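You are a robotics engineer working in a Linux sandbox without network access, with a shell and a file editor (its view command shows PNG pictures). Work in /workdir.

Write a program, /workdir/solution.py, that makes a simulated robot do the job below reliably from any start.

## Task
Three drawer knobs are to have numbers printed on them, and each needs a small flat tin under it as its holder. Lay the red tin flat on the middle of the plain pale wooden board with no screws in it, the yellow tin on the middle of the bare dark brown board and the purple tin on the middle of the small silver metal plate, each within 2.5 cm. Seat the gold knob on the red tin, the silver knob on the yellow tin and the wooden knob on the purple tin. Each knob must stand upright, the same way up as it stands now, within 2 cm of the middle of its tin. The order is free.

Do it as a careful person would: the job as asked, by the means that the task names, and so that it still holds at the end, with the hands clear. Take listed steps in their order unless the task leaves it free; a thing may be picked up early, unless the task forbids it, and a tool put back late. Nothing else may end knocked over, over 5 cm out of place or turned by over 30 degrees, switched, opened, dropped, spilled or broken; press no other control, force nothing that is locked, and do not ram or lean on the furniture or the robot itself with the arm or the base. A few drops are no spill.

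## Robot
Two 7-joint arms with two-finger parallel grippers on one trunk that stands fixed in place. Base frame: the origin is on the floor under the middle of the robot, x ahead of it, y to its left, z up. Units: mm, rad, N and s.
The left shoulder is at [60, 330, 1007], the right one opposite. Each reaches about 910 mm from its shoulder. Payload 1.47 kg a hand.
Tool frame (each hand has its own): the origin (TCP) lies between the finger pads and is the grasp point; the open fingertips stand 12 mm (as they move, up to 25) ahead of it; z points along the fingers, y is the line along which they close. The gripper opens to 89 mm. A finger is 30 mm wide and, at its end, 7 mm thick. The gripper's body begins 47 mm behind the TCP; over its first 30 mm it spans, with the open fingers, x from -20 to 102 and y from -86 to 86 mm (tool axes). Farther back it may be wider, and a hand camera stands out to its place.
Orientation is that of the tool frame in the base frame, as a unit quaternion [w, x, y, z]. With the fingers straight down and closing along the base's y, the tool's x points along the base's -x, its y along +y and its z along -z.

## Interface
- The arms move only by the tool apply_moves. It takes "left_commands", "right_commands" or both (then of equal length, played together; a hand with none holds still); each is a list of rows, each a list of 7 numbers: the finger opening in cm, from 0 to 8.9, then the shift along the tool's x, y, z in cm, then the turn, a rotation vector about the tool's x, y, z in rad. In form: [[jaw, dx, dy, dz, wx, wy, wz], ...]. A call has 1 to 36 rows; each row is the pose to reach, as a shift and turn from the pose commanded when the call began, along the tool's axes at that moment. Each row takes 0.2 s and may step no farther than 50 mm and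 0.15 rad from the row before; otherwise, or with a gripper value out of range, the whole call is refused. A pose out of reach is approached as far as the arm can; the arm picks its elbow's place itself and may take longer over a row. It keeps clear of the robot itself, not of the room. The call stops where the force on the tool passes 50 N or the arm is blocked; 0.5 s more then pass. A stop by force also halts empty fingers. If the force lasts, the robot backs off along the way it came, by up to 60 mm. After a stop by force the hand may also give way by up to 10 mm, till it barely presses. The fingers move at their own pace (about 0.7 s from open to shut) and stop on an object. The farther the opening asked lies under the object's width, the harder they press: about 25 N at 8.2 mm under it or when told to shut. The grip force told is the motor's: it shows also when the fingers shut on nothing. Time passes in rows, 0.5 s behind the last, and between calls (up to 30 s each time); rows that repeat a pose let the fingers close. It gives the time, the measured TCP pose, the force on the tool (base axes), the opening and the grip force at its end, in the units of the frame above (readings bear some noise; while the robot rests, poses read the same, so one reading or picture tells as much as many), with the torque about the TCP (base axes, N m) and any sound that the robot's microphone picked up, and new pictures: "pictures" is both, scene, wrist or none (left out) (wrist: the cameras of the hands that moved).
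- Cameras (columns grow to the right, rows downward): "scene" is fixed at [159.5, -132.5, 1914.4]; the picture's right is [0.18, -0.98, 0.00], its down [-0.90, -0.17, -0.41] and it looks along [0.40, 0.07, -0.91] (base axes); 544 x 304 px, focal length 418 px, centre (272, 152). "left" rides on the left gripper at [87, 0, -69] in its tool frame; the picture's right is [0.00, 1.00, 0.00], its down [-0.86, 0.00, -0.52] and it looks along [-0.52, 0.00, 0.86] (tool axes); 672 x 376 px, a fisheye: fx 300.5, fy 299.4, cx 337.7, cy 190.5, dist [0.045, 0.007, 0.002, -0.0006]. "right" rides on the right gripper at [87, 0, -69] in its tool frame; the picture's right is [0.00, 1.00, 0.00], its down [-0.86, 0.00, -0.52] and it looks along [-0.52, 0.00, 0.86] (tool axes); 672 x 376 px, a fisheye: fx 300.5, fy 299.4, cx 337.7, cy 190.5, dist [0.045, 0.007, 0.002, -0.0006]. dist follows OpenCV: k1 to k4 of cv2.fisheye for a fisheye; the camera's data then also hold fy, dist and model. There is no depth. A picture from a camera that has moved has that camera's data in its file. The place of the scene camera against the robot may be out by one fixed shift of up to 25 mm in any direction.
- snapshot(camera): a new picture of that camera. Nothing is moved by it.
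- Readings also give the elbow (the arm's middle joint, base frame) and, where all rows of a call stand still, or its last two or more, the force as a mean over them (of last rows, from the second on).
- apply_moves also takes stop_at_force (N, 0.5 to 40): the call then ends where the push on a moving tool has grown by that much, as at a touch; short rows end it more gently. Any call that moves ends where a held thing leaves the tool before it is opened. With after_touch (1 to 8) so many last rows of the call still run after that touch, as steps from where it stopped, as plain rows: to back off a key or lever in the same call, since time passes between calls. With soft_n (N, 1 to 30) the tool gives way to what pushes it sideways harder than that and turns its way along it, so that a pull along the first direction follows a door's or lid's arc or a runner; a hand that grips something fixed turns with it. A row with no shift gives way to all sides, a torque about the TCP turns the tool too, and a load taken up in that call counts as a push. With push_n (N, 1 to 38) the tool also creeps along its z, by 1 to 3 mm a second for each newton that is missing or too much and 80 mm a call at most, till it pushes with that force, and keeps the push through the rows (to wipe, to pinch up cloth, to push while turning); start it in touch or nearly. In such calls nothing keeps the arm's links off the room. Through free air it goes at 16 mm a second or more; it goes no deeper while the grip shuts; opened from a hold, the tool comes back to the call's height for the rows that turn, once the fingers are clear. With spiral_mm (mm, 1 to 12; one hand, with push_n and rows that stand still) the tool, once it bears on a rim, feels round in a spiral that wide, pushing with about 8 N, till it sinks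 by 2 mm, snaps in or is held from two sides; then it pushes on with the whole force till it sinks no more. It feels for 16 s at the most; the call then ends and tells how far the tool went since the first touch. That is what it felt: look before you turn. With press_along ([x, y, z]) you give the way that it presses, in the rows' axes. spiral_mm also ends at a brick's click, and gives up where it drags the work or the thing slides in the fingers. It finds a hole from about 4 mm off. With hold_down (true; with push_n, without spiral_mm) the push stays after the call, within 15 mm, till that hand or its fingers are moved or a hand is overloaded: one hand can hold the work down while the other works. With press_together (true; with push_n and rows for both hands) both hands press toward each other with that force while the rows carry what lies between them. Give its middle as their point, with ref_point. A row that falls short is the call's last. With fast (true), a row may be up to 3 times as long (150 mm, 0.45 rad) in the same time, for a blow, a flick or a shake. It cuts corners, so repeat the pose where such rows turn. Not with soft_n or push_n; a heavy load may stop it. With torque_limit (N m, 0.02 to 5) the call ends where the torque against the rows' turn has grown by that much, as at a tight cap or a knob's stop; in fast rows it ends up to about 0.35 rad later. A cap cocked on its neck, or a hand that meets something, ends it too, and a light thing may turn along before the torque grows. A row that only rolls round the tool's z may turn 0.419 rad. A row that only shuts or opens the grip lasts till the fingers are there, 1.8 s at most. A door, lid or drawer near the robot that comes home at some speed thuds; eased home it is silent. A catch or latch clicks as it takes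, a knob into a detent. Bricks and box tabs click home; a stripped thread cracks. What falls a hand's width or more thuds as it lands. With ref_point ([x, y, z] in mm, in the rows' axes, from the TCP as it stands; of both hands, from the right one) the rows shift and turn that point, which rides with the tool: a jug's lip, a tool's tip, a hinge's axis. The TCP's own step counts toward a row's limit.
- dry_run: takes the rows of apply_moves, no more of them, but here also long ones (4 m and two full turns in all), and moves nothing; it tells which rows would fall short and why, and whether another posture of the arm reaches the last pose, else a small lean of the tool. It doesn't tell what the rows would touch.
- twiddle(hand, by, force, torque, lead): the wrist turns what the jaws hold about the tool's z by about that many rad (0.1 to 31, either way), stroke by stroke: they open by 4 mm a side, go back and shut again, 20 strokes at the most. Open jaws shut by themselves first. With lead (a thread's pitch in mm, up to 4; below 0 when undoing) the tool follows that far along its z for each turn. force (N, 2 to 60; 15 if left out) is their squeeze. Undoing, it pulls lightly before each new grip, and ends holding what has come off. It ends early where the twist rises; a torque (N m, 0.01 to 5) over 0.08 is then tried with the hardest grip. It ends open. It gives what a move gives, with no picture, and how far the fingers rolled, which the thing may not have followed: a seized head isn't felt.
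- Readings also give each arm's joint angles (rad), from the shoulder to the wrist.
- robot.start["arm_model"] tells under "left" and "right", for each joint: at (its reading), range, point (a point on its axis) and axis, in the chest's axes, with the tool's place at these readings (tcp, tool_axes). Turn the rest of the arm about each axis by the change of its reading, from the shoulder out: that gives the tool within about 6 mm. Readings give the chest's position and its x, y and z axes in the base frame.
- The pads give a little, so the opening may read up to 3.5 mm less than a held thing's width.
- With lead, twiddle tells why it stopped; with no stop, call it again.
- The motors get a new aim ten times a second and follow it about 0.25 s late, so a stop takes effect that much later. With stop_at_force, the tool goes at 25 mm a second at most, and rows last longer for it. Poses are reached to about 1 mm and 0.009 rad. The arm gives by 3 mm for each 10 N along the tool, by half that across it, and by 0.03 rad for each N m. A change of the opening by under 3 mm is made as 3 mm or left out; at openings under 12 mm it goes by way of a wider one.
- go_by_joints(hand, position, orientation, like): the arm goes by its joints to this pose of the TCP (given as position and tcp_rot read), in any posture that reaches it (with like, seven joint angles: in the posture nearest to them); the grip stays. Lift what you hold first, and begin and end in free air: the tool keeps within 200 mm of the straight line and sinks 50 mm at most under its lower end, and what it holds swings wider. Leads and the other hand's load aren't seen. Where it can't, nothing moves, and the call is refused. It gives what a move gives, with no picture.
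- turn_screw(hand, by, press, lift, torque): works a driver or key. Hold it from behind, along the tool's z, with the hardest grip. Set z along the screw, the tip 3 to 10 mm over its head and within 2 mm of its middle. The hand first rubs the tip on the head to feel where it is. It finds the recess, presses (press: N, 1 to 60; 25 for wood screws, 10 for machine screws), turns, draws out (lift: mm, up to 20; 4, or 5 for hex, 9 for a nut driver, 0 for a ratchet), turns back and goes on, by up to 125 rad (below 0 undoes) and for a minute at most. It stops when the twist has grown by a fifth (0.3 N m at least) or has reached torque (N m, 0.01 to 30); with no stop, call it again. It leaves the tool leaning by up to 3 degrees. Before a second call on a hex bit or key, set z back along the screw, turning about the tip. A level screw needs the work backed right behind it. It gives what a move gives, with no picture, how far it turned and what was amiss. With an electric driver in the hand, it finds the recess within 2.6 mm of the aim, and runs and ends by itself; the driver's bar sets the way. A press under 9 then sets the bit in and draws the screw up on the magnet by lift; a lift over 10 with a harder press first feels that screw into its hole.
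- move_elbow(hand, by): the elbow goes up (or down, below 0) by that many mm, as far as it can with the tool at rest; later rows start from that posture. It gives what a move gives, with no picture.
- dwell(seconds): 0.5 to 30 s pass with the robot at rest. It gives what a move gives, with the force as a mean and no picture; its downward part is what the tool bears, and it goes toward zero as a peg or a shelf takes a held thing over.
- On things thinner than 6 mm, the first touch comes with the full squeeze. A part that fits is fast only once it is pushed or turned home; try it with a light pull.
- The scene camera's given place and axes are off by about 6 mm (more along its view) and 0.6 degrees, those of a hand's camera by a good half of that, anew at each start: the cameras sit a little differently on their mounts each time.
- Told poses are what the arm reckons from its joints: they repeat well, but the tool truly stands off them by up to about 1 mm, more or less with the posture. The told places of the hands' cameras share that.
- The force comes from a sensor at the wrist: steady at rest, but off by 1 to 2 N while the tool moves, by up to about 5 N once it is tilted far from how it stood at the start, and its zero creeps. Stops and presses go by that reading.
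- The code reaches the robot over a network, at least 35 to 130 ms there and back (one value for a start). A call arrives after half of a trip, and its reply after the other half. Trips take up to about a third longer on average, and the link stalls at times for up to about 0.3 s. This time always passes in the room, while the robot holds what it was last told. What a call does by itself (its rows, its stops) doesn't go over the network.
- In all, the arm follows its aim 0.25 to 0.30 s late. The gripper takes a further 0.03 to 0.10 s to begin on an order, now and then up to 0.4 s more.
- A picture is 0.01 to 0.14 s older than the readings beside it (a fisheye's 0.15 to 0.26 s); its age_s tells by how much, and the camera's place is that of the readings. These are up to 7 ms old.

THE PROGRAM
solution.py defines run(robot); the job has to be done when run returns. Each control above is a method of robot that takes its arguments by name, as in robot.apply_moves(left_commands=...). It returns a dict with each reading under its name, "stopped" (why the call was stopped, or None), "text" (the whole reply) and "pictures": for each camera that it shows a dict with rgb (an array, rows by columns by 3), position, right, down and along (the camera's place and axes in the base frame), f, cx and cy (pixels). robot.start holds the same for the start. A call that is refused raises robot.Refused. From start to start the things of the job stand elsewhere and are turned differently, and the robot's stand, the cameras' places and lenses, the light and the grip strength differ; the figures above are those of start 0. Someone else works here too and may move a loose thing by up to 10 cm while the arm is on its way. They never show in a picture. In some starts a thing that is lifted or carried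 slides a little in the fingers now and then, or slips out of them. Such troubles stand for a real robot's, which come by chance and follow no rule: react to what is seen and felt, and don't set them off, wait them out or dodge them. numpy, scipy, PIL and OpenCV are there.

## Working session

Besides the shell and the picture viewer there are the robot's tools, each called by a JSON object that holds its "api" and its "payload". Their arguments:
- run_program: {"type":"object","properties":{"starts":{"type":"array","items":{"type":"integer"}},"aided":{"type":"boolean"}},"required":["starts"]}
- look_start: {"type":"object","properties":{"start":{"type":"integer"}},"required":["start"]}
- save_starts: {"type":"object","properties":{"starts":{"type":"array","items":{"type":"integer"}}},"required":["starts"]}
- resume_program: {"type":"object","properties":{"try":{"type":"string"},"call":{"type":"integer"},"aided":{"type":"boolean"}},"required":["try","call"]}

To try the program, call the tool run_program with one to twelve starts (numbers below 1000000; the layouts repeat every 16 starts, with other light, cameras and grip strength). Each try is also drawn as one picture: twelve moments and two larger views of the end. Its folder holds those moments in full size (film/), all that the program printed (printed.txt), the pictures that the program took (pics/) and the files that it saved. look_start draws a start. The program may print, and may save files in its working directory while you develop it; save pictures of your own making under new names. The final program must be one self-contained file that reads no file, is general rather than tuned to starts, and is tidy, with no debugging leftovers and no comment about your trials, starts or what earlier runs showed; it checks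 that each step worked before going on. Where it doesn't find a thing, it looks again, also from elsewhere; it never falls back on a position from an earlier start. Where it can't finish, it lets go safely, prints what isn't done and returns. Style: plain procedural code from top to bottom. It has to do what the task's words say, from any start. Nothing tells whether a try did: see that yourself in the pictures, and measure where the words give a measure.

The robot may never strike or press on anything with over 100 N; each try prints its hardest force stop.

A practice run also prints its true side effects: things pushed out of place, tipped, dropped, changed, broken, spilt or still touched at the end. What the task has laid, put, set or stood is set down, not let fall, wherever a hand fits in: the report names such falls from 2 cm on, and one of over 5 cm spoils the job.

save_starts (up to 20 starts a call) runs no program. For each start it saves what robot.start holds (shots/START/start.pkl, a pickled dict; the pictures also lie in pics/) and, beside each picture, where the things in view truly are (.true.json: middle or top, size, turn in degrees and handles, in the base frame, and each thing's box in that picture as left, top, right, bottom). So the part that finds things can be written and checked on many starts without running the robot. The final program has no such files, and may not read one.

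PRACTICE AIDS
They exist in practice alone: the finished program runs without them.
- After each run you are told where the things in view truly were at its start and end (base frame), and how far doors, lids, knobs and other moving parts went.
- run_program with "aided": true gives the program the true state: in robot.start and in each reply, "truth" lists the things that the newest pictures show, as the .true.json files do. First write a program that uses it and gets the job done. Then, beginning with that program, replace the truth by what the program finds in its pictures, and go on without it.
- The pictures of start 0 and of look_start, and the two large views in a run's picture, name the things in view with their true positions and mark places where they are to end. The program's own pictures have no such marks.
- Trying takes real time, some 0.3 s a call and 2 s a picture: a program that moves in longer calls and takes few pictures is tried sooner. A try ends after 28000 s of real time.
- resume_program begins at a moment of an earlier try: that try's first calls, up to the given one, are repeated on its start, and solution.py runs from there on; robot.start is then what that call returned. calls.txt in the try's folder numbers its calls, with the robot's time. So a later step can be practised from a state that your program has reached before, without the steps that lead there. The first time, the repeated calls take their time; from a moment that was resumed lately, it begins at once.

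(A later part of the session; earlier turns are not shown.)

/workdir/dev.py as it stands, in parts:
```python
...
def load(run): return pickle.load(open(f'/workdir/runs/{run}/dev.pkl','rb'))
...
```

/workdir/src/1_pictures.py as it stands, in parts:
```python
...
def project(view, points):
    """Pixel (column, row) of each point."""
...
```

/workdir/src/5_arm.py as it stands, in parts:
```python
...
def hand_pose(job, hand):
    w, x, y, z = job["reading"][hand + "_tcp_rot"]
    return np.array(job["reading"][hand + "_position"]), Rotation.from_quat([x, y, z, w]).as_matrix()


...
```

```bash
cd /workdir && cat build.sh && cat src/0_head.py src/1_pictures.py src/2_shapes.py
```

```text
cat src/[0-9]_*.py > solution.py
[ "$1" = dev ] && printf '\n\nimport pickle, copy\nDEV = []\nLOG = []\ndef log(*a): LOG.append(" ".join(map(str, a)))\n' >> solution.py
python3 -c "import solution"
"""Lays three tins on their boards and stands a drawer knob on each tin.

Lengths are in mm and angles in rad, in the base frame unless said otherwise.
A stance is an array (x, y, z, yaw, lean) of a hand: the TCP, the heading of its camera side,
and how far the fingers point toward that side instead of straight down.
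"""
import cv2
import numpy as np
from scipy import ndimage
from scipy.spatial.transform import Rotation

BENCH_Z = 880.0
CLUTTER_HEIGHT = 285.0
UP = np.array([0.0, 0.0, 1.0])
SHOULDERS = {"left": np.array([60.0, 330.0, 1007.0]), "right": np.array([60.0, -330.0, 1007.0])}
OPEN = 89.0

# A colour is a ramp (0, 1, 1, 0 at these values) for each of: redness, yellowness and brightness against
# the bench's and, to tell pale wood from stains, brightness against the surroundings.
PALE = ((-0.08, -0.035, 0.06, 0.12), (-0.28, -0.2, -0.09, -0.005), (-1.2, -0.8, 8, 9), (-0.27, -0.12, 8, 9))
BROWN = ((-0.14, -0.08, 0.08, 0.16), (-0.48, -0.38, -0.23, -0.08), (-9, -8, -0.3, 0.0))
GREY = ((-0.42, -0.32, -0.19, -0.04), (-0.68, -0.56, -0.34, -0.1), (-1.0, -0.65, 8, 9))
RED = ((0.15, 0.5, 8, 9), (-0.75, -0.6, -0.1, 0.1), (-9, -8, 8, 9))
YELLOW = ((-0.16, -0.09, 0.2, 0.3), (0.08, 0.5, 8, 9), (-1.0, -0.6, 8, 9))
GOLD = ((-0.16, -0.09, 0.25, 0.35), (0.05, 0.35, 8, 9), (-9, -8, 8, 9))
PURPLE = ((-0.22, -0.08, 0.3, 0.45), (-9, -8, -0.75, -0.45), (-9, -8, 8, 9))

# size: length, width, height. parts: the pieces that show the colour, each as two (height, share of the size).
# tips: how high over its foot the fingertips hold it. held: a knob's width there.
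TIN = dict(kind="tin", size=(62, 46, 14), parts=[((2, 1), (13, 1))], label=(56, 28), tips=2.5)
METAL_KNOB = dict(kind="knob", size=(33, 33, 29), tips=13.0, held=21.0)
THINGS = {
    "pale board": dict(kind="board", size=(220, 100, 30), colour=PALE, parts=[((2, 1), (30, 1))]),
    "dark board": dict(kind="board", size=(180, 120, 25), colour=BROWN, parts=[((2, 1), (25, 1))]),
    "metal plate": dict(kind="board", size=(100, 60, 12), colour=GREY, parts=[((11, 1), (12, 1))]),
    "red tin": dict(TIN, colour=RED),
    "yellow tin": dict(TIN, colour=YELLOW),
    "purple tin": dict(TIN, colour=PURPLE),
    "gold knob": dict(METAL_KNOB, colour=GOLD, parts=[((2, 0.97), (9, 1)), ((17, 0.36), (29, 0.64))]),
    "silver knob": dict(METAL_KNOB, colour=GREY, parts=[((8, 0.97), (10, 0.97)), ((17, 0.36), (29, 0.64))]),
    "wooden knob": dict(kind="knob", size=(29.5, 29.5, 26), tips=4.0, held=29.5, colour=PALE, parts=[((16, 1), (24, 1))]),
}
KINDS = ["board", "tin", "knob"]
GOALS = {
    "red tin": "pale board", "yellow tin": "dark board", "purple tin": "metal plate",
    "gold knob": "red tin", "silver knob": "yellow tin", "wooden knob": "purple tin",
}

# Balls (x, y, z, radius in the tool frame) that cover the gripper's body, its camera and the wrist.
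HAND_BALLS = [(0, -26, -72, 32), (0, 0, -72, 32), (0, 26, -72, 32), (0, -20, -105, 36), (0, 20, -105, 36),
              (-45, 0, -105, 24), (0, 0, -150, 42), (0, 0, -195, 45), (0, 0, -245, 48),
              (87, 0, -69, 25), (55, 0, -90, 14)]


# ---------------------------------------------------------------- pictures

def wrap(angle, period=2 * np.pi):
    return (angle + period / 2) % period - period / 2


def heading(angle):
    return np.array([np.cos(angle), np.sin(angle), 0.0])


def project(view, points):
    """Pixel (column, row) of each point."""
    ray = np.asarray(points, float) - view["position"]
    x, y, z = ray @ view["right"], ray @ view["down"], ray @ view["along"]
    if view.get("model") == "fisheye":
        radius = np.hypot(x, y) + 1e-9
        angle = np.arctan2(radius, z)
        scale = angle * np.polyval([*view["dist"][::-1], 1.0], angle ** 2) / radius
        scale = np.where(angle < 1.4, scale, 1e3)
    else:
        scale = 1.0 / np.maximum(z, 1e-3)
    return np.stack([view["cx"] + view["f"] * x * scale,
                     view["cy"] + view.get("fy", view["f"]) * y * scale], -1)


def sample(view, image, points):
    """Values of an image of the view at the points (a grid of them); NaN outside the picture."""
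    pixel = np.clip(project(view, points), -9, 9999).astype(np.float32)
    return cv2.remap(image, pixel[..., 0], pixel[..., 1], cv2.INTER_LINEAR, borderValue=(np.nan,) * 4)


def level_grid(xs, ys, z):
    return np.stack(np.broadcast_arrays(xs[:, None], ys[None, :], z), -1)


def log_colours(rgb):
    """Per pixel: redness, yellowness and brightness, as logarithms so that shade leaves the first two alone."""
    red, green, blue = cv2.split(np.log(cv2.GaussianBlur(rgb.astype(np.float32), (0, 0), 0.8) + 4))
    return cv2.merge([red - green, green - blue, green])


def bench_colour(colours):
    """The commonest wood-like colour of a picture."""
    pixels = colours.reshape(-1, 3)
    wood = pixels[(abs(pixels[:, 0] - 0.25) < 0.2) & (abs(pixels[:, 1] - 0.52) < 0.24) & (pixels[:, 2] > 3.8)]
    colour = np.median(wood, axis=0)
    for _ in range(6):
        colour = np.median(wood[np.hypot(*(wood - colour)[:, :2].T) < 0.07], axis=0)
    return colour


def is_bench(colours):
    return (abs(colours[..., 0]) < 0.07) & (abs(colours[..., 1] - colours[..., 0] - 0.03) < 0.1)


def likeness(colours, colour):
    """0 to 1 for each pixel: how well it has this colour."""
    ramps = [np.interp(colours[..., k], knots, (0, 1, 1, 0)) for k, knots in enumerate(colour)]
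    return np.prod(ramps, axis=0).astype(np.float32)


def find_front_edge(view):
    """The bench's front edge as (direction into the bench, distance from the robot's middle)."""
    grid = level_grid(np.arange(-200.0, 1000, 5), np.arange(-900.0, 900, 5), BENCH_Z)
    points = grid[is_bench(sample(view, view["colours"], grid))]
    best = (0, 0.0, 450.0)
    for angle in np.radians(np.arange(-90, 91)):
        counts, edges = np.histogram(points @ heading(angle), np.arange(150, 801, 5))
        step = np.convolve(counts, [1] * 5 + [-2] * 5, "valid")
        best = max(best, (step.max(), angle, edges[step.argmax() + 5]))
    return best[1], float(best[2])


# ---------------------------------------------------------------- shapes of the hand and the things

def tool_axes(yaw, lean):
    along = heading(yaw) * np.sin(lean) - UP * np.cos(lean)
    side = heading(yaw) * np.cos(lean) + UP * np.sin(lean)
    return np.column_stack([side, heading(yaw - np.pi / 2), along])


def tip_reach(opening):
    """How far the fingertips stand ahead of the TCP; they swing on 55 mm links."""
    return np.sqrt(55.0 ** 2 - (opening / 2 - 10) ** 2) - 29.6


def finger_balls(opening):
    half, tip = opening / 2, tip_reach(opening)
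    balls = [(x, half + out, tip - back, radius)
             for out, back, radius in ((4, 4, 4), (5, 16, 5), (7, 30, 7)) for x in (-11, 0, 11)]
    balls += [(0, half + 16, tip - 45, 15), (0, half + 27, tip - 65, 15)]
    return [(x, y * side, z, radius) for x, y, z, radius in balls for side in (-1, 1)]


def top_of(thing):
    return thing["at"][2] + thing["size"][2]


def rim(thing, height, grow=0.0):
    """Points round a thing at a height over its foot."""
    length, width, _ = thing["size"]
    if thing["kind"] == "knob":
        flat = [heading(angle) * (length / 2 + grow) for angle in np.arange(12) * np.pi / 6]
    else:
        flat = [heading(thing["yaw"]) * a * (length / 2 + grow) + heading(thing["yaw"] + np.pi / 2) * b * (width / 2 + grow)
                for a, b in ((1, 1), (0, 1), (-1, 1), (-1, 0), (-1, -1), (0, -1), (1, -1), (1, 0))]
    return thing["at"] + np.array(flat) + UP * height


def gap_beside(thing, points):
    """Level distance of points from a thing's outline, below 0 inside it."""
    offset = points - thing["at"]
    if thing["kind"] == "knob":
        return np.hypot(offset[..., 0], offset[..., 1]) - thing["size"][0] / 2
    along = abs(offset @ heading(thing["yaw"])) - thing["size"][0] / 2
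    across = abs(offset @ heading(thing["yaw"] + np.pi / 2)) - thing["size"][1] / 2
    return np.hypot(np.maximum(along, 0), np.maximum(across, 0)) + np.minimum(np.maximum(along, across), 0)


def gap_to(thing, points):
    beside, above = gap_beside(thing, points), points[..., 2] - top_of(thing)
    return np.hypot(np.maximum(beside, 0), np.maximum(above, 0)) + np.minimum(np.maximum(beside, above), 0)


def paint_hull(image, view, points, value):
    pixels = np.clip(project(view, points), -3000, 3000).astype(np.int32)
    cv2.fillConvexPoly(image, cv2.convexHull(pixels), value)
```

```bash
cd /workdir && cat src/3_find.py src/4_space.py src/5_arm.py
```

```text
# ---------------------------------------------------------------- finding things

def take_view(job, hand):
    """A picture of a hand's camera in colours relative to the bench's; what the hand hides is NaN."""
    reply = job["robot"].snapshot(camera=hand)
    view = dict(reply["pictures"][hand])
    position, axes = hand_pose(job, hand)
    DEV.append(dict(view=dict(view), hand=hand, truth=reply.get("truth"), reading={k: v for k, v in job["reading"].items() if k != "pictures"}, load=copy.deepcopy(job["load"]), things=copy.deepcopy(job["things"]), tag=job.get("tag")))
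    job["truth"] = reply.get("truth")
    colours = log_colours(view["rgb"])
    if hand not in job["bench colour"]:
        job["bench colour"][hand] = bench_colour(colours)
    colours -= job["bench colour"][hand]
    window = int(50 * view["f"] / 4 / max(view["position"][2] - BENCH_Z, 100)) * 2 + 1
    surround = cv2.resize(ndimage.median_filter(colours[::4, ::4, 2], window), colours.shape[1::-1])
    rows, columns = np.indices(surround.shape)
    hidden = (np.hypot(columns - view["cx"], rows - view["cy"]) > 1.1 * view["f"]).astype(np.uint8)
    opening = job["reading"][hand + "_opening"]
    for side in (-1, 1):
        for piece in (((-2, -2), (10, -2), (-2, 48), (17, 48)), ((4, 34), (24, 34), (15, 70), (52, 70))):
            corners = [(x, side * (opening / 2 + out), tip_reach(opening) - back) for x in (-18, 18) for out, back in piece]
            paint_hull(hidden, view, position + np.array(corners) @ axes.T, 1)
    if len(load_points(job, hand)):
        paint_hull(hidden, view, position + load_points(job, hand) @ axes.T, 1)
    view["colours"] = np.dstack([colours, colours[..., 2] - surround])
    view["colours"][hidden > 0] = np.nan
    return view


def template(thing, yaw, slant, cell):
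    """Kernels for a thing seen along this slant: its inside, and the bands just inside and outside its outline."""
    band, height = 2 * cell + 2, thing["size"][2]
    half = int((np.hypot(*thing["size"][:2]) / 2 + band + np.linalg.norm(slant) * height) / cell) + 2

    def draw(size, levels):
        flat = rim(dict(thing, size=(*size[:2], height), at=np.zeros(3), yaw=yaw), 0)[:, :2]
        points = np.vstack([flat * share + slant * (level - 0.7 * height) for level, share in levels])
        corners = cv2.convexHull(np.round(points[:, ::-1] * 3 / cell + 3 * half + 1).astype(np.int32))
        return cv2.fillConvexPoly(np.zeros((6 * half + 3,) * 2, np.uint8), corners, 1)

    shape = np.max([draw(thing["size"], part) for part in thing["parts"]], axis=0)
    depth = (cv2.distanceTransform(shape, cv2.DIST_L2, 5) - cv2.distanceTransform(1 - shape, cv2.DIST_L2, 5)) * cell / 3
    inside = shape > (draw(thing["label"], [(height, 1)]) if "label" in thing else 0)
    masks = inside, inside & (depth < band), (depth < 0) & (depth > -band)
    return [cv2.resize((mask * 9 / mask.sum()).astype(np.float32), (2 * half + 1,) * 2, interpolation=cv2.INTER_AREA)
            for mask in masks]


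def match(thing, sights, centre, spans, cell, yaws, bonus, slant=np.zeros(2)):
    """The best fit of a thing with its foot within spans (x, y) of the centre; sights are (view, likeness) pairs."""
    counts = ((np.array(spans) + thing["size"][0] * 0.6 + 25) / cell).astype(int)
    xs, ys = (np.arange(-count, count + 1) * cell for count in counts)
    grid = level_grid(centre[0] + xs, centre[1] + ys, centre[2] + 0.7 * thing["size"][2])
    total, weight = np.zeros((2, len(xs), len(ys)), np.float32)
    for view, likenesses in sights:
        values = sample(view, likenesses, grid)
        nearness = np.isfinite(values) * (300 / np.linalg.norm(grid - view["position"], axis=-1)) ** 6
        total += np.nan_to_num(values) * nearness
        weight += nearness
    seen = (weight > 0).astype(np.float32)
    signed = (total / np.maximum(weight, 1e-12) - 0.5) * seen
    extra = np.where((abs(xs)[:, None] <= spans[0]) & (abs(ys) <= spans[1]), bonus(grid, centre[2]), -9.0)
    fits = []
    for yaw in yaws:
        inside, inner, outer = template(thing, yaw, slant, cell)
        score = cv2.filter2D(signed, -1, inner - outer + 0.4 * inside) + extra
        spot = np.unravel_index(score.argmax(), score.shape)
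        fits.append((score[spot], spot, yaw))
    score, spot, yaw = max(fits)
    fill, inner, outer, shown_inside, shown_inner, shown_outer = (
        cv2.filter2D(image, -1, kernel)[spot] for image in (signed, seen) for kernel in template(thing, yaw, slant, cell))
    contrast = inner / max(shown_inner, 0.3) - outer / max(shown_outer, 0.3)
    quality = min(contrast, 0.5 + fill / max(shown_inside, 0.1)) if score > -5 else 0.0
    return dict(score=score, quality=quality, at=np.array([*grid[spot][:2], centre[2]]), yaw=yaw)


def locate(job, name, views, span=140):
    """Looks for a thing round its last place or, with no span, all along the bench; tells whether it was found."""
    thing, inward = job["things"][name], heading(job["inward"])
    last = thing["at"]
    others = [other for key, other in job["things"].items()
              if key != name and other["at"] is not None and not (job["load"] and key == job["load"]["name"])]
    supports = [other for other in others if KINDS.index(other["kind"]) < KINDS.index(thing["kind"])]
    sights = [(view, likeness(view["colours"], thing["colour"])) for view in views]
    for other in others:
        if last is not None and other["at"][2] > last[2] + 5 and gap_beside(thing, other["at"]) < 0:
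            for view, likenesses in sights:
                paint_hull(likenesses, view, np.vstack([rim(other, 0, 3), rim(other, other["size"][2], 3)]), np.nan)

    def bonus(grid, foot_z):
        possible = abs(grid @ inward - job["edge"] - 160) < 185
        borne = foot_z == BENCH_Z
        for support in supports:
            gap = gap_beside(support, grid)
            borne = borne | (gap < 3) & (abs(top_of(support) - foot_z) < 1)
            possible &= (gap > -3) | (top_of(support) < foot_z + 1)
        stay = 0 if last is None else 0.04 * np.exp(-np.linalg.norm((grid - last)[..., :2], axis=-1) / 15)
        return np.where(possible & borne, stay, -9.0)

    if last is None or span is None:
        middle, spans = inward * (job["edge"] + 160), 185 * abs(inward[:2]) + 600 * abs(inward[1::-1])
    else:
        middle, spans = last, (span, span)
    areas = [(np.array([*middle[:2], BENCH_Z]), spans)]
    areas += [(np.array([*s["at"][:2], top_of(s)]), (0.6 * s["size"][0],) * 2) for s in supports if gap_beside(s, middle) < max(spans)]
    cell, turn = {"board": (4.0, 4), "tin": (2.5, 12), "knob": (2.0, 180)}[thing["kind"]]
    fits = []
    for centre, spans in areas:
        rough = match(thing, sights, centre, spans, cell, np.radians(np.arange(0, 180, turn)), bonus)
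        yaws = [0.0] if thing["kind"] == "knob" else rough["yaw"] + np.radians(np.linspace(-0.75, 0.75, 9) * turn)
        for sight in sorted(sights, key=lambda pair: np.linalg.norm(pair[0]["position"] - rough["at"]))[:2]:
            ray = rough["at"] + UP * 0.7 * thing["size"][2] - sight[0]["position"]
            if rough["quality"] > 0.15:
                fits.append(match(thing, [sight], rough["at"], (14, 14), cell / 2.5, yaws, bonus, -ray[:2] / ray[2]))
    best = max(fits, key=lambda fit: fit["score"], default=dict(quality=0.0))
    thing["quality"] = best["quality"]
    if best["quality"] < 0.35:
        return False
    thing["at"], thing["yaw"] = best["at"], best["yaw"]
    return True


# ---------------------------------------------------------------- free space

VOXEL = 10.0
VOXELS = np.stack(np.meshgrid(np.arange(0, 1000, VOXEL), np.arange(-900, 900, VOXEL),
                              BENCH_Z + np.arange(0, CLUTTER_HEIGHT + 80, VOXEL), indexing="ij"), -1)


def map_free_space(job, views):
    """Space counts as free where a camera saw through it to the bench top, or to the floor before the bench."""
    inward, edge = heading(job["inward"]), job["edge"]
    height = VOXELS[..., 2] - BENCH_Z
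    free = (height < 25) | (height > CLUTTER_HEIGHT) | (VOXELS @ inward < edge + 30)
    for view in views:
        bare = is_bench(view["colours"]).astype(np.uint8)
        for thing in job["things"].values():
            if thing["at"] is not None:
                paint_hull(bare, view, np.vstack([rim(thing, 0, 8), rim(thing, thing["size"][2], 8)]), 1)
        _, labels, stats, _ = cv2.connectedComponentsWithStats(cv2.morphologyEx(1 - bare, cv2.MORPH_OPEN, np.ones((3, 3))))
        clutter = (stats[labels, cv2.CC_STAT_AREA] > 1500) & (labels > 0)
        shows_bench = np.where(np.isnan(view["colours"][..., 0]), np.nan, ~clutter).astype(np.float32)
        seen = sample(view, shows_bench, VOXELS.reshape(len(VOXELS), -1, 3)).reshape(free.shape)
        eye = view["position"]
        landing = eye @ inward + (VOXELS - eye) @ inward * (eye[2] - BENCH_Z) / np.maximum(eye[2] - VOXELS[..., 2], 1)
        free |= (seen > 0.9) | (landing < edge + 30) & (VOXELS[..., 2] < eye[2])
    job["room"] = VOXEL * (ndimage.distance_transform_edt(free) - ndimage.distance_transform_edt(~free))


def crowding(job, stances, opening, ignore=(), load=()):
    """By how much, at worst, the hand and its load come too near to anything in each of these stances."""
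    balls = np.array(HAND_BALLS + finger_balls(opening) + [(*point, 0) for point in load])
    centres = np.array([stance[:3] + balls[:, :3] @ tool_axes(*stance[3:]).T for stance in stances])
    cells = np.moveaxis((centres - VOXELS[0, 0, 0]) / VOXEL, -1, 0)
    short = 0.5 * (20 + balls[:, 3] - ndimage.map_coordinates(job["room"], cells, order=1, mode="nearest"))
    short[centres[..., 2] < BENCH_Z + 40] = 0
    for name, thing in job["things"].items():
        if name not in ignore and thing["at"] is not None:
            short = np.maximum(short, 3 * (10 + balls[:, 3] - gap_to(thing, centres)))
    return np.maximum(short.max(axis=1), 0)


def strain(hand, stance):
    """0 where the arm takes this stance with ease; it grows toward the limits of reach and of the wrist's joints."""
    side, _, along = tool_axes(*stance[3:]).T
    flange = stance[:3] - 247 * along - SHOULDERS[hand]
    forearm = flange * [1, 1, 0]
    for _ in range(3):
        outward = forearm - (forearm @ along) * along
        outward /= np.linalg.norm(outward) + 1e-9
        wrist = flange - 76 * outward
        reach, bearing = np.linalg.norm(wrist), np.arctan2(wrist[1], wrist[0])
        slope = np.arcsin(wrist[2] / reach) - np.arccos(min((reach ** 2 + 34400) / (702 * reach), 1.0)) - 0.22
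        forearm = heading(bearing) * np.cos(slope) + UP * np.sin(slope)
    bend = along @ (heading(bearing) * np.sin(slope) - UP * np.cos(slope))
    twist = np.arccos(np.clip(side @ outward, -1, 1))
    return (5 * max(reach - 625, 0) + max(250 - reach, 0) + 200 * max(0.35 - bend, 0)
            + 300 * max(twist - 2.65, 0) + 300 * max(abs(stance[3] - bearing) - 2.65, 0))


# ---------------------------------------------------------------- moving an arm

def hand_pose(job, hand):
    w, x, y, z = job["reading"][hand + "_tcp_rot"]
    return np.array(job["reading"][hand + "_position"]), Rotation.from_quat([x, y, z, w]).as_matrix()


def bearing_from(hand, point):
    offset = point[:3] - SHOULDERS[hand]
    return np.arctan2(offset[1], offset[0])


def stance_of(job, hand):
    """The present stance, its yaw counted the way round that the last joint stands."""
    position, axes = hand_pose(job, hand)
    expected = bearing_from(hand, position) + job["reading"][hand + "_joint angles"][6] * (1 if hand == "left" else -1)
    yaw = expected + wrap(np.arctan2(axes[0, 1], -axes[1, 1]) - expected)
    return np.array([*position, yaw, np.arctan2(axes[2, 0], -axes[2, 2])])


def shifted(stance, offset):
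    return stance + [*offset, 0, 0]


def steps_along(waypoints, step):
    stances = []
    for start, end in zip(waypoints, waypoints[1:]):
        count = max(np.linalg.norm((end - start)[:3]) / step, np.linalg.norm((end - start)[3:]) / 0.1, 1)
        stances += list(np.linspace(start, end, int(np.ceil(count)) + 1)[1:])
    return stances


def move(job, hand, waypoints, opening=None, step=30.0, **options):
    """Goes through the waypoints; tells whether the last one was reached without a stop."""
    if opening is not None:
        job["opening"][hand] = opening
    stances = steps_along([stance_of(job, hand), *waypoints], step) + [waypoints[-1]]
    for first in range(0, len(stances), 24):
        position, axes = hand_pose(job, hand)
        batch = stances[first:first + 24]
        rows = [[job["opening"][hand] / 10, *((stance[:3] - position) @ axes / 10),
                 *Rotation.from_matrix(axes.T @ tool_axes(*stance[3:])).as_rotvec()] for stance in batch]
        job["reading"] = job["robot"].apply_moves(**{hand + "_commands": np.array(rows).tolist()}, **options)
        miss = stance_of(job, hand) - batch[-1]
        if job["reading"]["stopped"] or np.linalg.norm(miss[:3]) > 8 or abs(miss[3:]).max() > 0.04:
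            return False
    return True


def set_fingers(job, hand, opening):
    job["opening"][hand] = opening
    job["reading"] = job["robot"].apply_moves(**{hand + "_commands": [[opening / 10, 0, 0, 0, 0, 0, 0]] * 3})
    return job["reading"][hand + "_opening"]


def load_points(job, hand):
    """The outline of what the hand holds, in the tool frame."""
    return job["load"]["points"] if job["load"] and job["load"]["hand"] == hand else []


def travel(job, hand, goal, opening=None):
    """Goes to a stance by the shortest way that stays clear: straight, higher, or nearer the bench's front."""
    start, load = stance_of(job, hand), load_points(job, hand)
    width = job["reading"][hand + "_opening"] if opening is None else opening
    ignore = [job["load"]["name"]] if len(load) else []
    ways = [[goal]]
    for lift in (0, 20, 45, 80):
        for retreat in (0, 60, 120, 200):
            level = min(start[2], goal[2], BENCH_Z + 150) + lift
            back = -heading(job["inward"]) * retreat
            ways.append([shifted(end, back + UP * max(level - end[2], 0)) for end in (start, goal)] + [goal])

    def cost(way):
        stances = steps_along([start, *way], 20)
        length = sum(np.linalg.norm((b - a)[:3]) for a, b in zip([start, *way], way))
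        return (length + 30 * crowding(job, stances, width, ignore, load).max()
                + 3 * max(strain(hand, stance) for stance in stances[::3]))

    return move(job, hand, min(ways, key=cost), opening, step=22.0 if len(load) else 35.0)


def high_stance(job, hand, spot):
    """Over the clutter, with the camera looking straight down, as near the spot as the arm gets."""
    stance = np.array([spot[0], spot[1], BENCH_Z + CLUTTER_HEIGHT + 40, job["inward"], np.radians(30)])
    for _ in range(40):
        if strain(hand, stance) == 0:
            break
        stance = shifted(stance, -10 * heading(bearing_from(hand, stance)))
    return stance


def rest_stance(job, hand):
    outward = 1 if hand == "left" else -1
    return np.array([340.0, 400.0 * outward, BENCH_Z + CLUTTER_HEIGHT + 40, 0.0, 0.3])
```

```bash
cd /workdir && cat src/6_job.py && cat dev.py && ls
```

```text
# ---------------------------------------------------------------- the job

def use_hand(job, hand):
    """Takes the other hand out of the way."""
    if job["working"] not in (None, hand):
        travel(job, job["working"], rest_stance(job, job["working"]))
    job["working"] = hand


def survey(job):
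    """Pictures the bench's front strip from above, finds all things and maps the free space."""
    views = []
    for along in (390, 130, -130, -390):
        spot = heading(job["inward"]) * (job["edge"] + 180) + heading(job["inward"] + np.pi / 2) * along
        hand = min(SHOULDERS, key=lambda h: np.linalg.norm(spot - SHOULDERS[h]))
        use_hand(job, hand)
        travel(job, hand, high_stance(job, hand, spot), OPEN)
        job["tag"] = ("survey", None)
        views.append(take_view(job, hand))
    for name in THINGS:
        locate(job, name, views)
    map_free_space(job, views)


def holding_stance(thing, foot, yaw, lean, width):
    """The stance that holds a thing whose foot is at this point."""
    side, _, along = tool_axes(yaw, lean).T
    tips = foot + UP * (thing["tips"] + 15 * abs(np.sin(lean)))
    pad_middle = 4 if thing["kind"] == "tin" else 12
    position = tips + heading(yaw) * np.tan(lean) * pad_middle - along * tip_reach(width)
    return np.array([*position, yaw, lean])


def looking_stance(stance, loaded):
    """Drawn back from a stance, so that the camera sees the place past the fingers and their load."""
    if loaded:
        return shifted(stance, UP * 30 - heading(stance[3]) * 55)
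    return shifted(stance, -tool_axes(*stance[3:])[:, 2] * 70)


def grips_for(thing, hand):
    """The (yaw, width) pairs by which a thing can be taken."""
    bearing = bearing_from(hand, thing["at"])
    if thing["kind"] == "knob":
        return [(bearing + turn, thing["held"]) for turn in np.radians(np.arange(-150, 151, 15))]
    return [(bearing + wrap(thing["yaw"] + k * np.pi / 2 - bearing), thing["size"][1 - k % 2]) for k in range(4)]


def stance_cost(job, hand, stance, opening, ignore, loaded):
    stances = [stance, shifted(stance, UP * 35), looking_stance(stance, loaded)]
    return (crowding(job, stances, opening, ignore).max() + max(strain(hand, s) for s in stances)
            + 2 * abs(stance[3] - bearing_from(hand, stance)))


def best_pick(job, name, hand, lean):
    thing = job["things"][name]
    ignore = [name] + [other for other, below in job["things"].items() if top_of(below) < thing["at"][2] + 3]
    options = []
    for yaw, width in grips_for(thing, hand):
        stance = holding_stance(thing, thing["at"], yaw, lean, width)
        options.append((stance_cost(job, hand, stance, min(width + 28, OPEN), ignore, False) + 0.1 * width, stance, width))
    return min(options, key=lambda option: option[0])


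def best_place(job, name, hand, lean, width):
    thing, support = job["things"][name], job["things"][GOALS[name]]
    foot = np.array([*support["at"][:2], top_of(support)])
    ignore = [name] + [other for other, below in job["things"].items() if top_of(below) < foot[2] + 3]
    stances = [holding_stance(thing, foot, bearing_from(hand, foot) + turn, lean, width)
               for turn in np.radians(np.arange(-150, 151, 15))]
    return min(((stance_cost(job, hand, s, width + 20, ignore, True), s) for s in stances), key=lambda option: option[0])


def plan(job, name):
    """The hand and lean that serve best at both ends, since a thing stays level only if the lean is kept."""
    options = []
    for hand in SHOULDERS:
        for lean in np.radians([-15, -8, 0, 8, 15, 22, 30]):
            pick_cost, _, width = best_pick(job, name, hand, lean)
            place_cost, _ = best_place(job, name, hand, lean, width)
            options.append((pick_cost + place_cost + 8 * abs(lean - 0.2), hand, lean, pick_cost, place_cost))
    log("plan", name, min(options)[1], np.round(min(options)[2:], 1))
    return min(options)[1:3]


def pick(job, name, hand, lean):
    thing = job["things"][name]
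    _, stance, width = best_pick(job, name, hand, lean)
    for _ in range(4):
        if not travel(job, hand, looking_stance(stance, False), min(width + 28, OPEN)):
            return False
        before = thing["at"]
        job["tag"] = ("pick", name)
        if not locate(job, name, [take_view(job, hand)]):
            return False
        if np.linalg.norm(thing["at"] - before) < 15:
            break
        log("   MOVED", name, before, thing["at"])
        _, stance, width = best_pick(job, name, hand, lean)
    yaw = stance[3] + (wrap(thing["yaw"] - stance[3], np.pi / 2) if thing["kind"] == "tin" else 0)
    stance = holding_stance(thing, thing["at"], yaw, lean, width)
    above = shifted(stance, UP * 35)
    if not (move(job, hand, [above], step=15) and move(job, hand, [stance], step=5, stop_at_force=6)):
        move(job, hand, [above], step=10)
        return False
    job["tag"] = ("grip", name)
    locate(job, name, [take_view(job, hand)])
    got = set_fingers(job, hand, width - 12)
    log("   grip", name, np.round(np.degrees(stance[3:])), got, job["reading"][hand + "_gripper_force"], job["reading"][hand + "_wrist_force"])
    if abs(got - width + 1) > 4:
        set_fingers(job, hand, min(width + 28, OPEN))
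        move(job, hand, [above], step=10)
        return False
    position, axes = hand_pose(job, hand)
    outline = np.vstack([rim(thing, 0, 2), rim(thing, thing["size"][2], 2)])
    job["load"] = dict(name=name, hand=hand, width=width, points=(outline - position) @ axes, turn=thing["yaw"] - yaw)
    move(job, hand, [shifted(stance, UP * 20)], step=8)
    return True


def holds(job, hand):
    return job["reading"][hand + "_opening"] > job["load"]["width"] - 6


def place(job, name, hand, lean):
    thing, support, width = job["things"][name], job["things"][GOALS[name]], job["load"]["width"]
    for _ in range(4):
        _, stance = best_place(job, name, hand, lean, width)
        if not holds(job, hand) or not travel(job, hand, looking_stance(stance, True)):
            return False
        before = support["at"]
        job["tag"] = ("place", GOALS[name])
        if not locate(job, GOALS[name], [take_view(job, hand)]):
            return False
        if np.linalg.norm(support["at"] - before) < 15:
            break
        log("   MOVED", GOALS[name], before, support["at"])
    foot = np.array([*support["at"][:2], top_of(support)])
    stance = holding_stance(thing, foot, stance[3], lean, width)
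    if not move(job, hand, [shifted(stance, UP * 30), shifted(stance, UP * 15)], step=12):
        return False
    move(job, hand, [shifted(stance, -UP * 5)], step=1.5, stop_at_force=2.5)
    log("   set", name, np.round(np.degrees(stance[3:])), np.round(stance_of(job, hand) - stance, 1)[:3], job["reading"][hand + "_wrist_force"])
    if not holds(job, hand):
        return False
    set_fingers(job, hand, min(width + 20, OPEN))
    thing["at"], thing["yaw"] = foot, stance[3] + job["load"]["turn"]
    job["load"] = None
    move(job, hand, [shifted(stance, UP * 35)], step=8)
    move(job, hand, [looking_stance(stance, False)], step=15)
    job["tag"] = ("check", name)
    return locate(job, name, [take_view(job, hand)])


def is_done(job, name):
    thing, support = job["things"][name], job["things"][GOALS[name]]
    return np.linalg.norm((thing["at"] - support["at"])[:2]) < 12 and abs(thing["at"][2] - top_of(support)) < 4


def run(robot):
    job = dict(robot=robot, reading=robot.start, load=None, working=None, opening=dict(left=OPEN, right=OPEN),
               things={name: dict(spec, at=None, yaw=0.0) for name, spec in THINGS.items()})
    job["bench colour"] = {}
    scene = dict(robot.start["pictures"]["scene"])
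    scene["colours"] = log_colours(scene["rgb"])
    scene["colours"] -= bench_colour(scene["colours"])
    job["inward"], job["edge"] = find_front_edge(scene)
    map_free_space(job, [])
    for hand in SHOULDERS:
        start, rest = stance_of(job, hand), rest_stance(job, hand)
        move(job, hand, [shifted(start, UP * (rest[2] - start[2])), rest])
    try:
        survey(job)
        for name in GOALS:
            for _ in range(3):
                if is_done(job, name):
                    break
                hand, lean = plan(job, name)
                use_hand(job, hand)
                if not (pick(job, name, hand, lean) and place(job, name, hand, lean)):
                    log("   FAILED", name, job["reading"]["text"][:700].replace("\n", "; "))
                    if job["load"]:
                        job["things"][name]["at"] = hand_pose(job, hand)[0]
                        job["load"] = None
                        set_fingers(job, hand, 60)
                    move(job, hand, [shifted(stance_of(job, hand), UP * 30)])
                    job["tag"] = ("lost", name)
                    locate(job, name, [take_view(job, hand)])
        survey(job)
        travel(job, job["working"], rest_stance(job, job["working"]))
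        log("done:", {name: bool(is_done(job, name)) for name in GOALS})
    finally:
        pickle.dump(DEV, open("dev.pkl", "wb"))
        open("log.txt", "w").write("\n".join(LOG))
import pickle,numpy as np,cv2,importlib,sys
import solution as S
def load(run): return pickle.load(open(f'/workdir/runs/{run}/dev.pkl','rb'))
class Fake:
    def __init__(s,d): s.d=d
    def snapshot(s,camera): return dict(pictures={camera:s.d['view']},truth=s.d['truth'])
def view_of(job,d):
    job['robot']=Fake(d); job['reading']=d['reading']; job['load']=d['load']
    v=S.take_view(job,d['hand']); S.DEV.clear(); return v
def new_job(run):
    v=None
    import json
    cam=json.load(open(f'/workdir/runs/{run}/pics/000_scene.json')); cam={k:(np.array(x) if isinstance(x,list) else x) for k,x in cam.items()}
    cam['rgb']=cv2.imread(f'/workdir/runs/{run}/pics/000_scene.png')[:,:,::-1]
    c=S.log_colours(cam['rgb']); cam['colours']=c-S.bench_colour(c)
    job={'bench colour':{},'things':{n:dict(sp,at=None,yaw=0.) for n,sp in S.THINGS.items()},'load':None}
    job['inward'],job['edge']=S.find_front_edge(cam); job['scene']=cam
    return job
import glob,os,json
LABEL=lambda n:{"pale board":"trim board","dark board":"walnut board","metal plate":"aluminum plate","wooden knob":"knob"}.get(n,"seed tin" if "tin" in n else "spare drawer knob")
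def true_of(d,n,guess=None):
    same=[t for t in d['truth'] if t['name']==LABEL(n)]
    g=guess if guess is not None else d['things'][n]['at']
    if d['load'] and d['load']['name']==n: g=np.array(d['reading'][d['hand']+'_position'])
    if not same: return None
    t=min(same,key=lambda t:np.linalg.norm(np.array(t['centre'][:2])-g[:2]))
    if np.linalg.norm(np.array(t['centre'][:2])-g[:2])>60: return None
    return dict(S.THINGS[n],at=np.array([*t['centre'][:2],t['foot_top_z'][0]]),yaw=np.radians(t['yaw']+(90 if 'tin' in n else 0)),tilt=t['tilt'])
RUNS=sorted(p.split('/')[-2] for p in glob.glob('/workdir/runs/*/dev.pkl'))
aided_find.py
base.py
build.sh
cal.npy
cam.py
data.py
dev.py
mont.py
pics
runs
shots
solution.py
src
start0
test_find.py
v
```

```bash
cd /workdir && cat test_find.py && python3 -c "
import json,glob
for s in (0,1,2,3,16,17):
    d=json.load(open(glob.glob(f'shots/{s}/pics/*left.json')[0])); print({k:d[k] for k in d if k in('f','fy','cx','cy','dist')})
"; ls runs; python3 -c "
import dev
D=dev.load('008_start2')
print([d['tag'] for d in D][:10])
for t in D[1]['truth']: print({k:t[k] for k in t if k in ('name','centre','size','yaw','foot_top_z')})
"
```

```text
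from dev import *
import copy,time
np.set_printoptions(precision=1,suppress=True,linewidth=200)
runs=[r for r in RUNS if len(sys.argv)<2 or any(r.startswith(a) for a in sys.argv[1:])]
st={}
def rec(kind,n,ok,th,t,run,i,d=None):
    if t is None: print('no truth',run,i,n); return
    e=th['at']-t['at'] if ok else np.full(3,99.); ey=0 if t['kind']=='knob' else np.degrees(S.wrap(th['yaw']-t['yaw'],np.pi))
    st.setdefault((kind,n),[]).append((np.linalg.norm(e[:2]),abs(ey),th['quality']))
    if np.linalg.norm(e)>9 or abs(ey)>5 or th['quality']<.5: print(run,i,kind,n,e,round(ey),round(th['quality'],2))
for run in runs:
    D=load(run); job=new_job(run); V=[view_of(job,d) for d in D]
    job['load']=None; t0=time.time()
    for n in S.THINGS:
        ok=S.locate(job,n,V[:4]); t=[true_of(d,n,D[4]['things'][n]['at']) for d in D[:4]]; t=[x for x in t if x][0]
        rec('first',n,ok,job['things'][n],t,run,0)
    dt=time.time()-t0
    for i,d in enumerate(D):
        if d['tag'][0]=='survey': continue
        job['things']={n:dict(S.THINGS[n],at=t['at'],yaw=t['yaw']) for n,t in d['things'].items()}; job['load']=d['load']; n=d['tag'][1]
        t=true_of(d,n); ok=S.locate(job,n,[V[i]]); rec(d['tag'][0],n,ok,job['things'][n],t,run,i)
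    job['things']={n:dict(S.THINGS[n],at=t['at'],yaw=t['yaw']) for n,t in D[-1]['things'].items()}; job['load']=None
    for n in S.THINGS:
        t=[x for x in [true_of(d,n) for d in D[-4:]] if x][0]; ok=S.locate(job,n,V[-4:]); rec('last',n,ok,job['things'][n],t,run,-1)
print('survey time',dt)
for kind in ('first','pick','grip','place','check','last'):
    print(kind,'; '.join('%s e%.1f/%.1f y%.0f q%.2f'%(n,np.median(a[:,0]),a[:,0].max(),a[:,1].max(),a[:,2].min()) for n in S.THINGS if (kind,n) in st for a in [np.array(st[kind,n])]))
{'f': 300.5, 'cx': 337.7, 'cy': 190.5, 'fy': 299.4, 'dist': [0.045, 0.007, 0.002, -0.0006]}
{'f': 300.5, 'cx': 337.7, 'cy': 190.5, 'fy': 299.4, 'dist': [0.045, 0.007, 0.002, -0.0006]}
{'f': 300.5, 'cx': 337.7, 'cy': 190.5, 'fy': 299.4, 'dist': [0.045, 0.007, 0.002, -0.0006]}
{'f': 300.5, 'cx': 337.7, 'cy': 190.5, 'fy': 299.4, 'dist': [0.045, 0.007, 0.002, -0.0006]}
{'f': 300.5, 'cx': 337.7, 'cy': 190.5, 'fy': 299.4, 'dist': [0.045, 0.007, 0.002, -0.0006]}
{'f': 300.5, 'cx': 337.7, 'cy': 190.5, 'fy': 299.4, 'dist': [0.045, 0.007, 0.002, -0.0006]}
002_start0
003_start0
004_start0
007_start9
008_start0
008_start11
008_start2
008_start21
008_start23
008_start30
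008_start6
008_start8
[('survey', None), ('survey', None), ('survey', None), ('survey', None), ('pick', 'red tin'), ('grip', 'red tin'), ('place', 'pale board'), ('check', 'red tin'), ('pick', 'yellow tin'), ('grip', 'yellow tin')]
{'name': 'seed tin', 'centre': [468.0, 104.0, 887.0], 'size': [46.0, 62.0, 14.0], 'yaw': 141.0, 'foot_top_z': [880.0, 894.0]}
{'name': 'trim board', 'centre': [593.0, -10.0, 895.0], 'size': [220.0, 100.0, 30.0], 'yaw': 0.0, 'foot_top_z': [880.0, 910.0]}
{'name': 'spare drawer knob', 'centre': [480.0, -90.0, 894.0], 'size': [33.0, 33.0, 29.0], 'yaw': 0.0, 'foot_top_z': [880.0, 909.0]}
{'name': 'seed tin', 'centre': [458.0, -302.0, 887.0], 'size': [46.0, 62.0, 14.0], 'yaw': 152.0, 'foot_top_z': [880.0, 894.0]}
{'name': 'walnut board', 'centre': [605.0, -281.0, 892.0], 'size': [180.0, 120.0, 25.0], 'yaw': -58.0, 'foot_top_z': [880.0, 905.0]}
{'name': 'spare drawer knob', 'centre': [544.0, -120.0, 894.0], 'size': [33.0, 33.0, 29.0], 'yaw': 21.0, 'foot_top_z': [880.0, 909.0]}
{'name': 'seed tin', 'centre': [522.0, 275.0, 887.0], 'size': [46.0, 62.0, 14.0], 'yaw': 91.0, 'foot_top_z': [880.0, 894.0]}
{'name': 'aluminum plate', 'centre': [600.0, 170.0, 886.0], 'size': [100.0, 60.0, 12.0], 'yaw': 0.0, 'foot_top_z': [880.0, 892.0]}
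{'name': 'knob', 'centre': [643.0, 102.0, 893.0], 'size': [29.0, 30.0, 26.0], 'yaw': 165.0, 'foot_top_z': [880.0, 906.0]}
{'name': 'wipes tub cap', 'centre': [780.0, 50.0, 1103.0], 'size': [112.0, 112.0, 65.0], 'yaw': -80.0, 'foot_top_z': [1070.0, 1135.0]}
{'name': 'wipes tub', 'centre': [780.0, 50.0, 975.0], 'size': [108.0, 108.0, 190.0], 'yaw': -80.0, 'foot_top_z': [880.0, 1070.0]}
{'name': 'wood block', 'centre': [725.0, 150.0, 925.0], 'size': [90.0, 40.0, 90.0], 'yaw': -85.0, 'foot_top_z': [880.0, 970.0]}
{'name': 'paper towel roll', 'centre': [760.0, -85.0, 1015.0], 'size': [112.0, 112.0, 270.0], 'yaw': 0.0, 'foot_top_z': [880.0, 1150.0]}
{'name': 'thinner bottle cap', 'centre': [925.0, 155.0, 1064.0], 'size': [31.0, 32.0, 19.0], 'yaw': -90.0, 'foot_top_z': [1054.0, 1073.0]}
{'name': 'cordless drill chuck', 'centre': [718.0, -196.0, 1107.0]}
{'name': 'spackle box', 'centre': [810.0, 250.0, 935.0], 'size': [120.0, 100.0, 110.0], 'yaw': -80.0, 'foot_top_z': [880.0, 990.0]}
```

```bash
cd /workdir && cat > /tmp/t1.py <<'E'
import sys; sys.path.insert(0,'/workdir')
from dev import *
from scipy.optimize import least_squares
np.set_printoptions(precision=1,suppress=True,linewidth=200)
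D=load('008_start2'); d=D[0]; v=d['view']; job=dict(reading=d['reading']); p,ax=S.hand_pose(job,d['hand'])
print((v['position']-p)@ax, v['right']@ax*100, v['down']@ax*100, v['along']@ax*100)
for y0 in (46,48,50):
    r=least_squares(lambda q:(S.project(v,p+np.array([[q[0],-y0,q[1]],[q[0],y0,q[1]]])@ax.T)-[[338.2-131,258.6],[338.2+131,258.6]]).ravel(),[0,10]); print(y0,r.x,r.fun)
im=np.max([x['view']['rgb'] for x in D[:2]],0)
cv2.imwrite('v/t.png',np.vstack([D[0]['view']['rgb'],im])[:,:,::-1])
E
python3 /tmp/t1.py
```

```text
[ 86.7   0.9 -68.7] [ -0.1 100.   -0.1] [-85.5  -0.1 -51.8] [-51.8   0.   85.5]
46 [15.3  2.9] [-2.7  0.  -2.8 -0. ]
48 [12.2  6. ] [-2.6  0.  -2.7 -0. ]
50 [9.1 9.1] [-2.5  0.  -2.6 -0. ]
```

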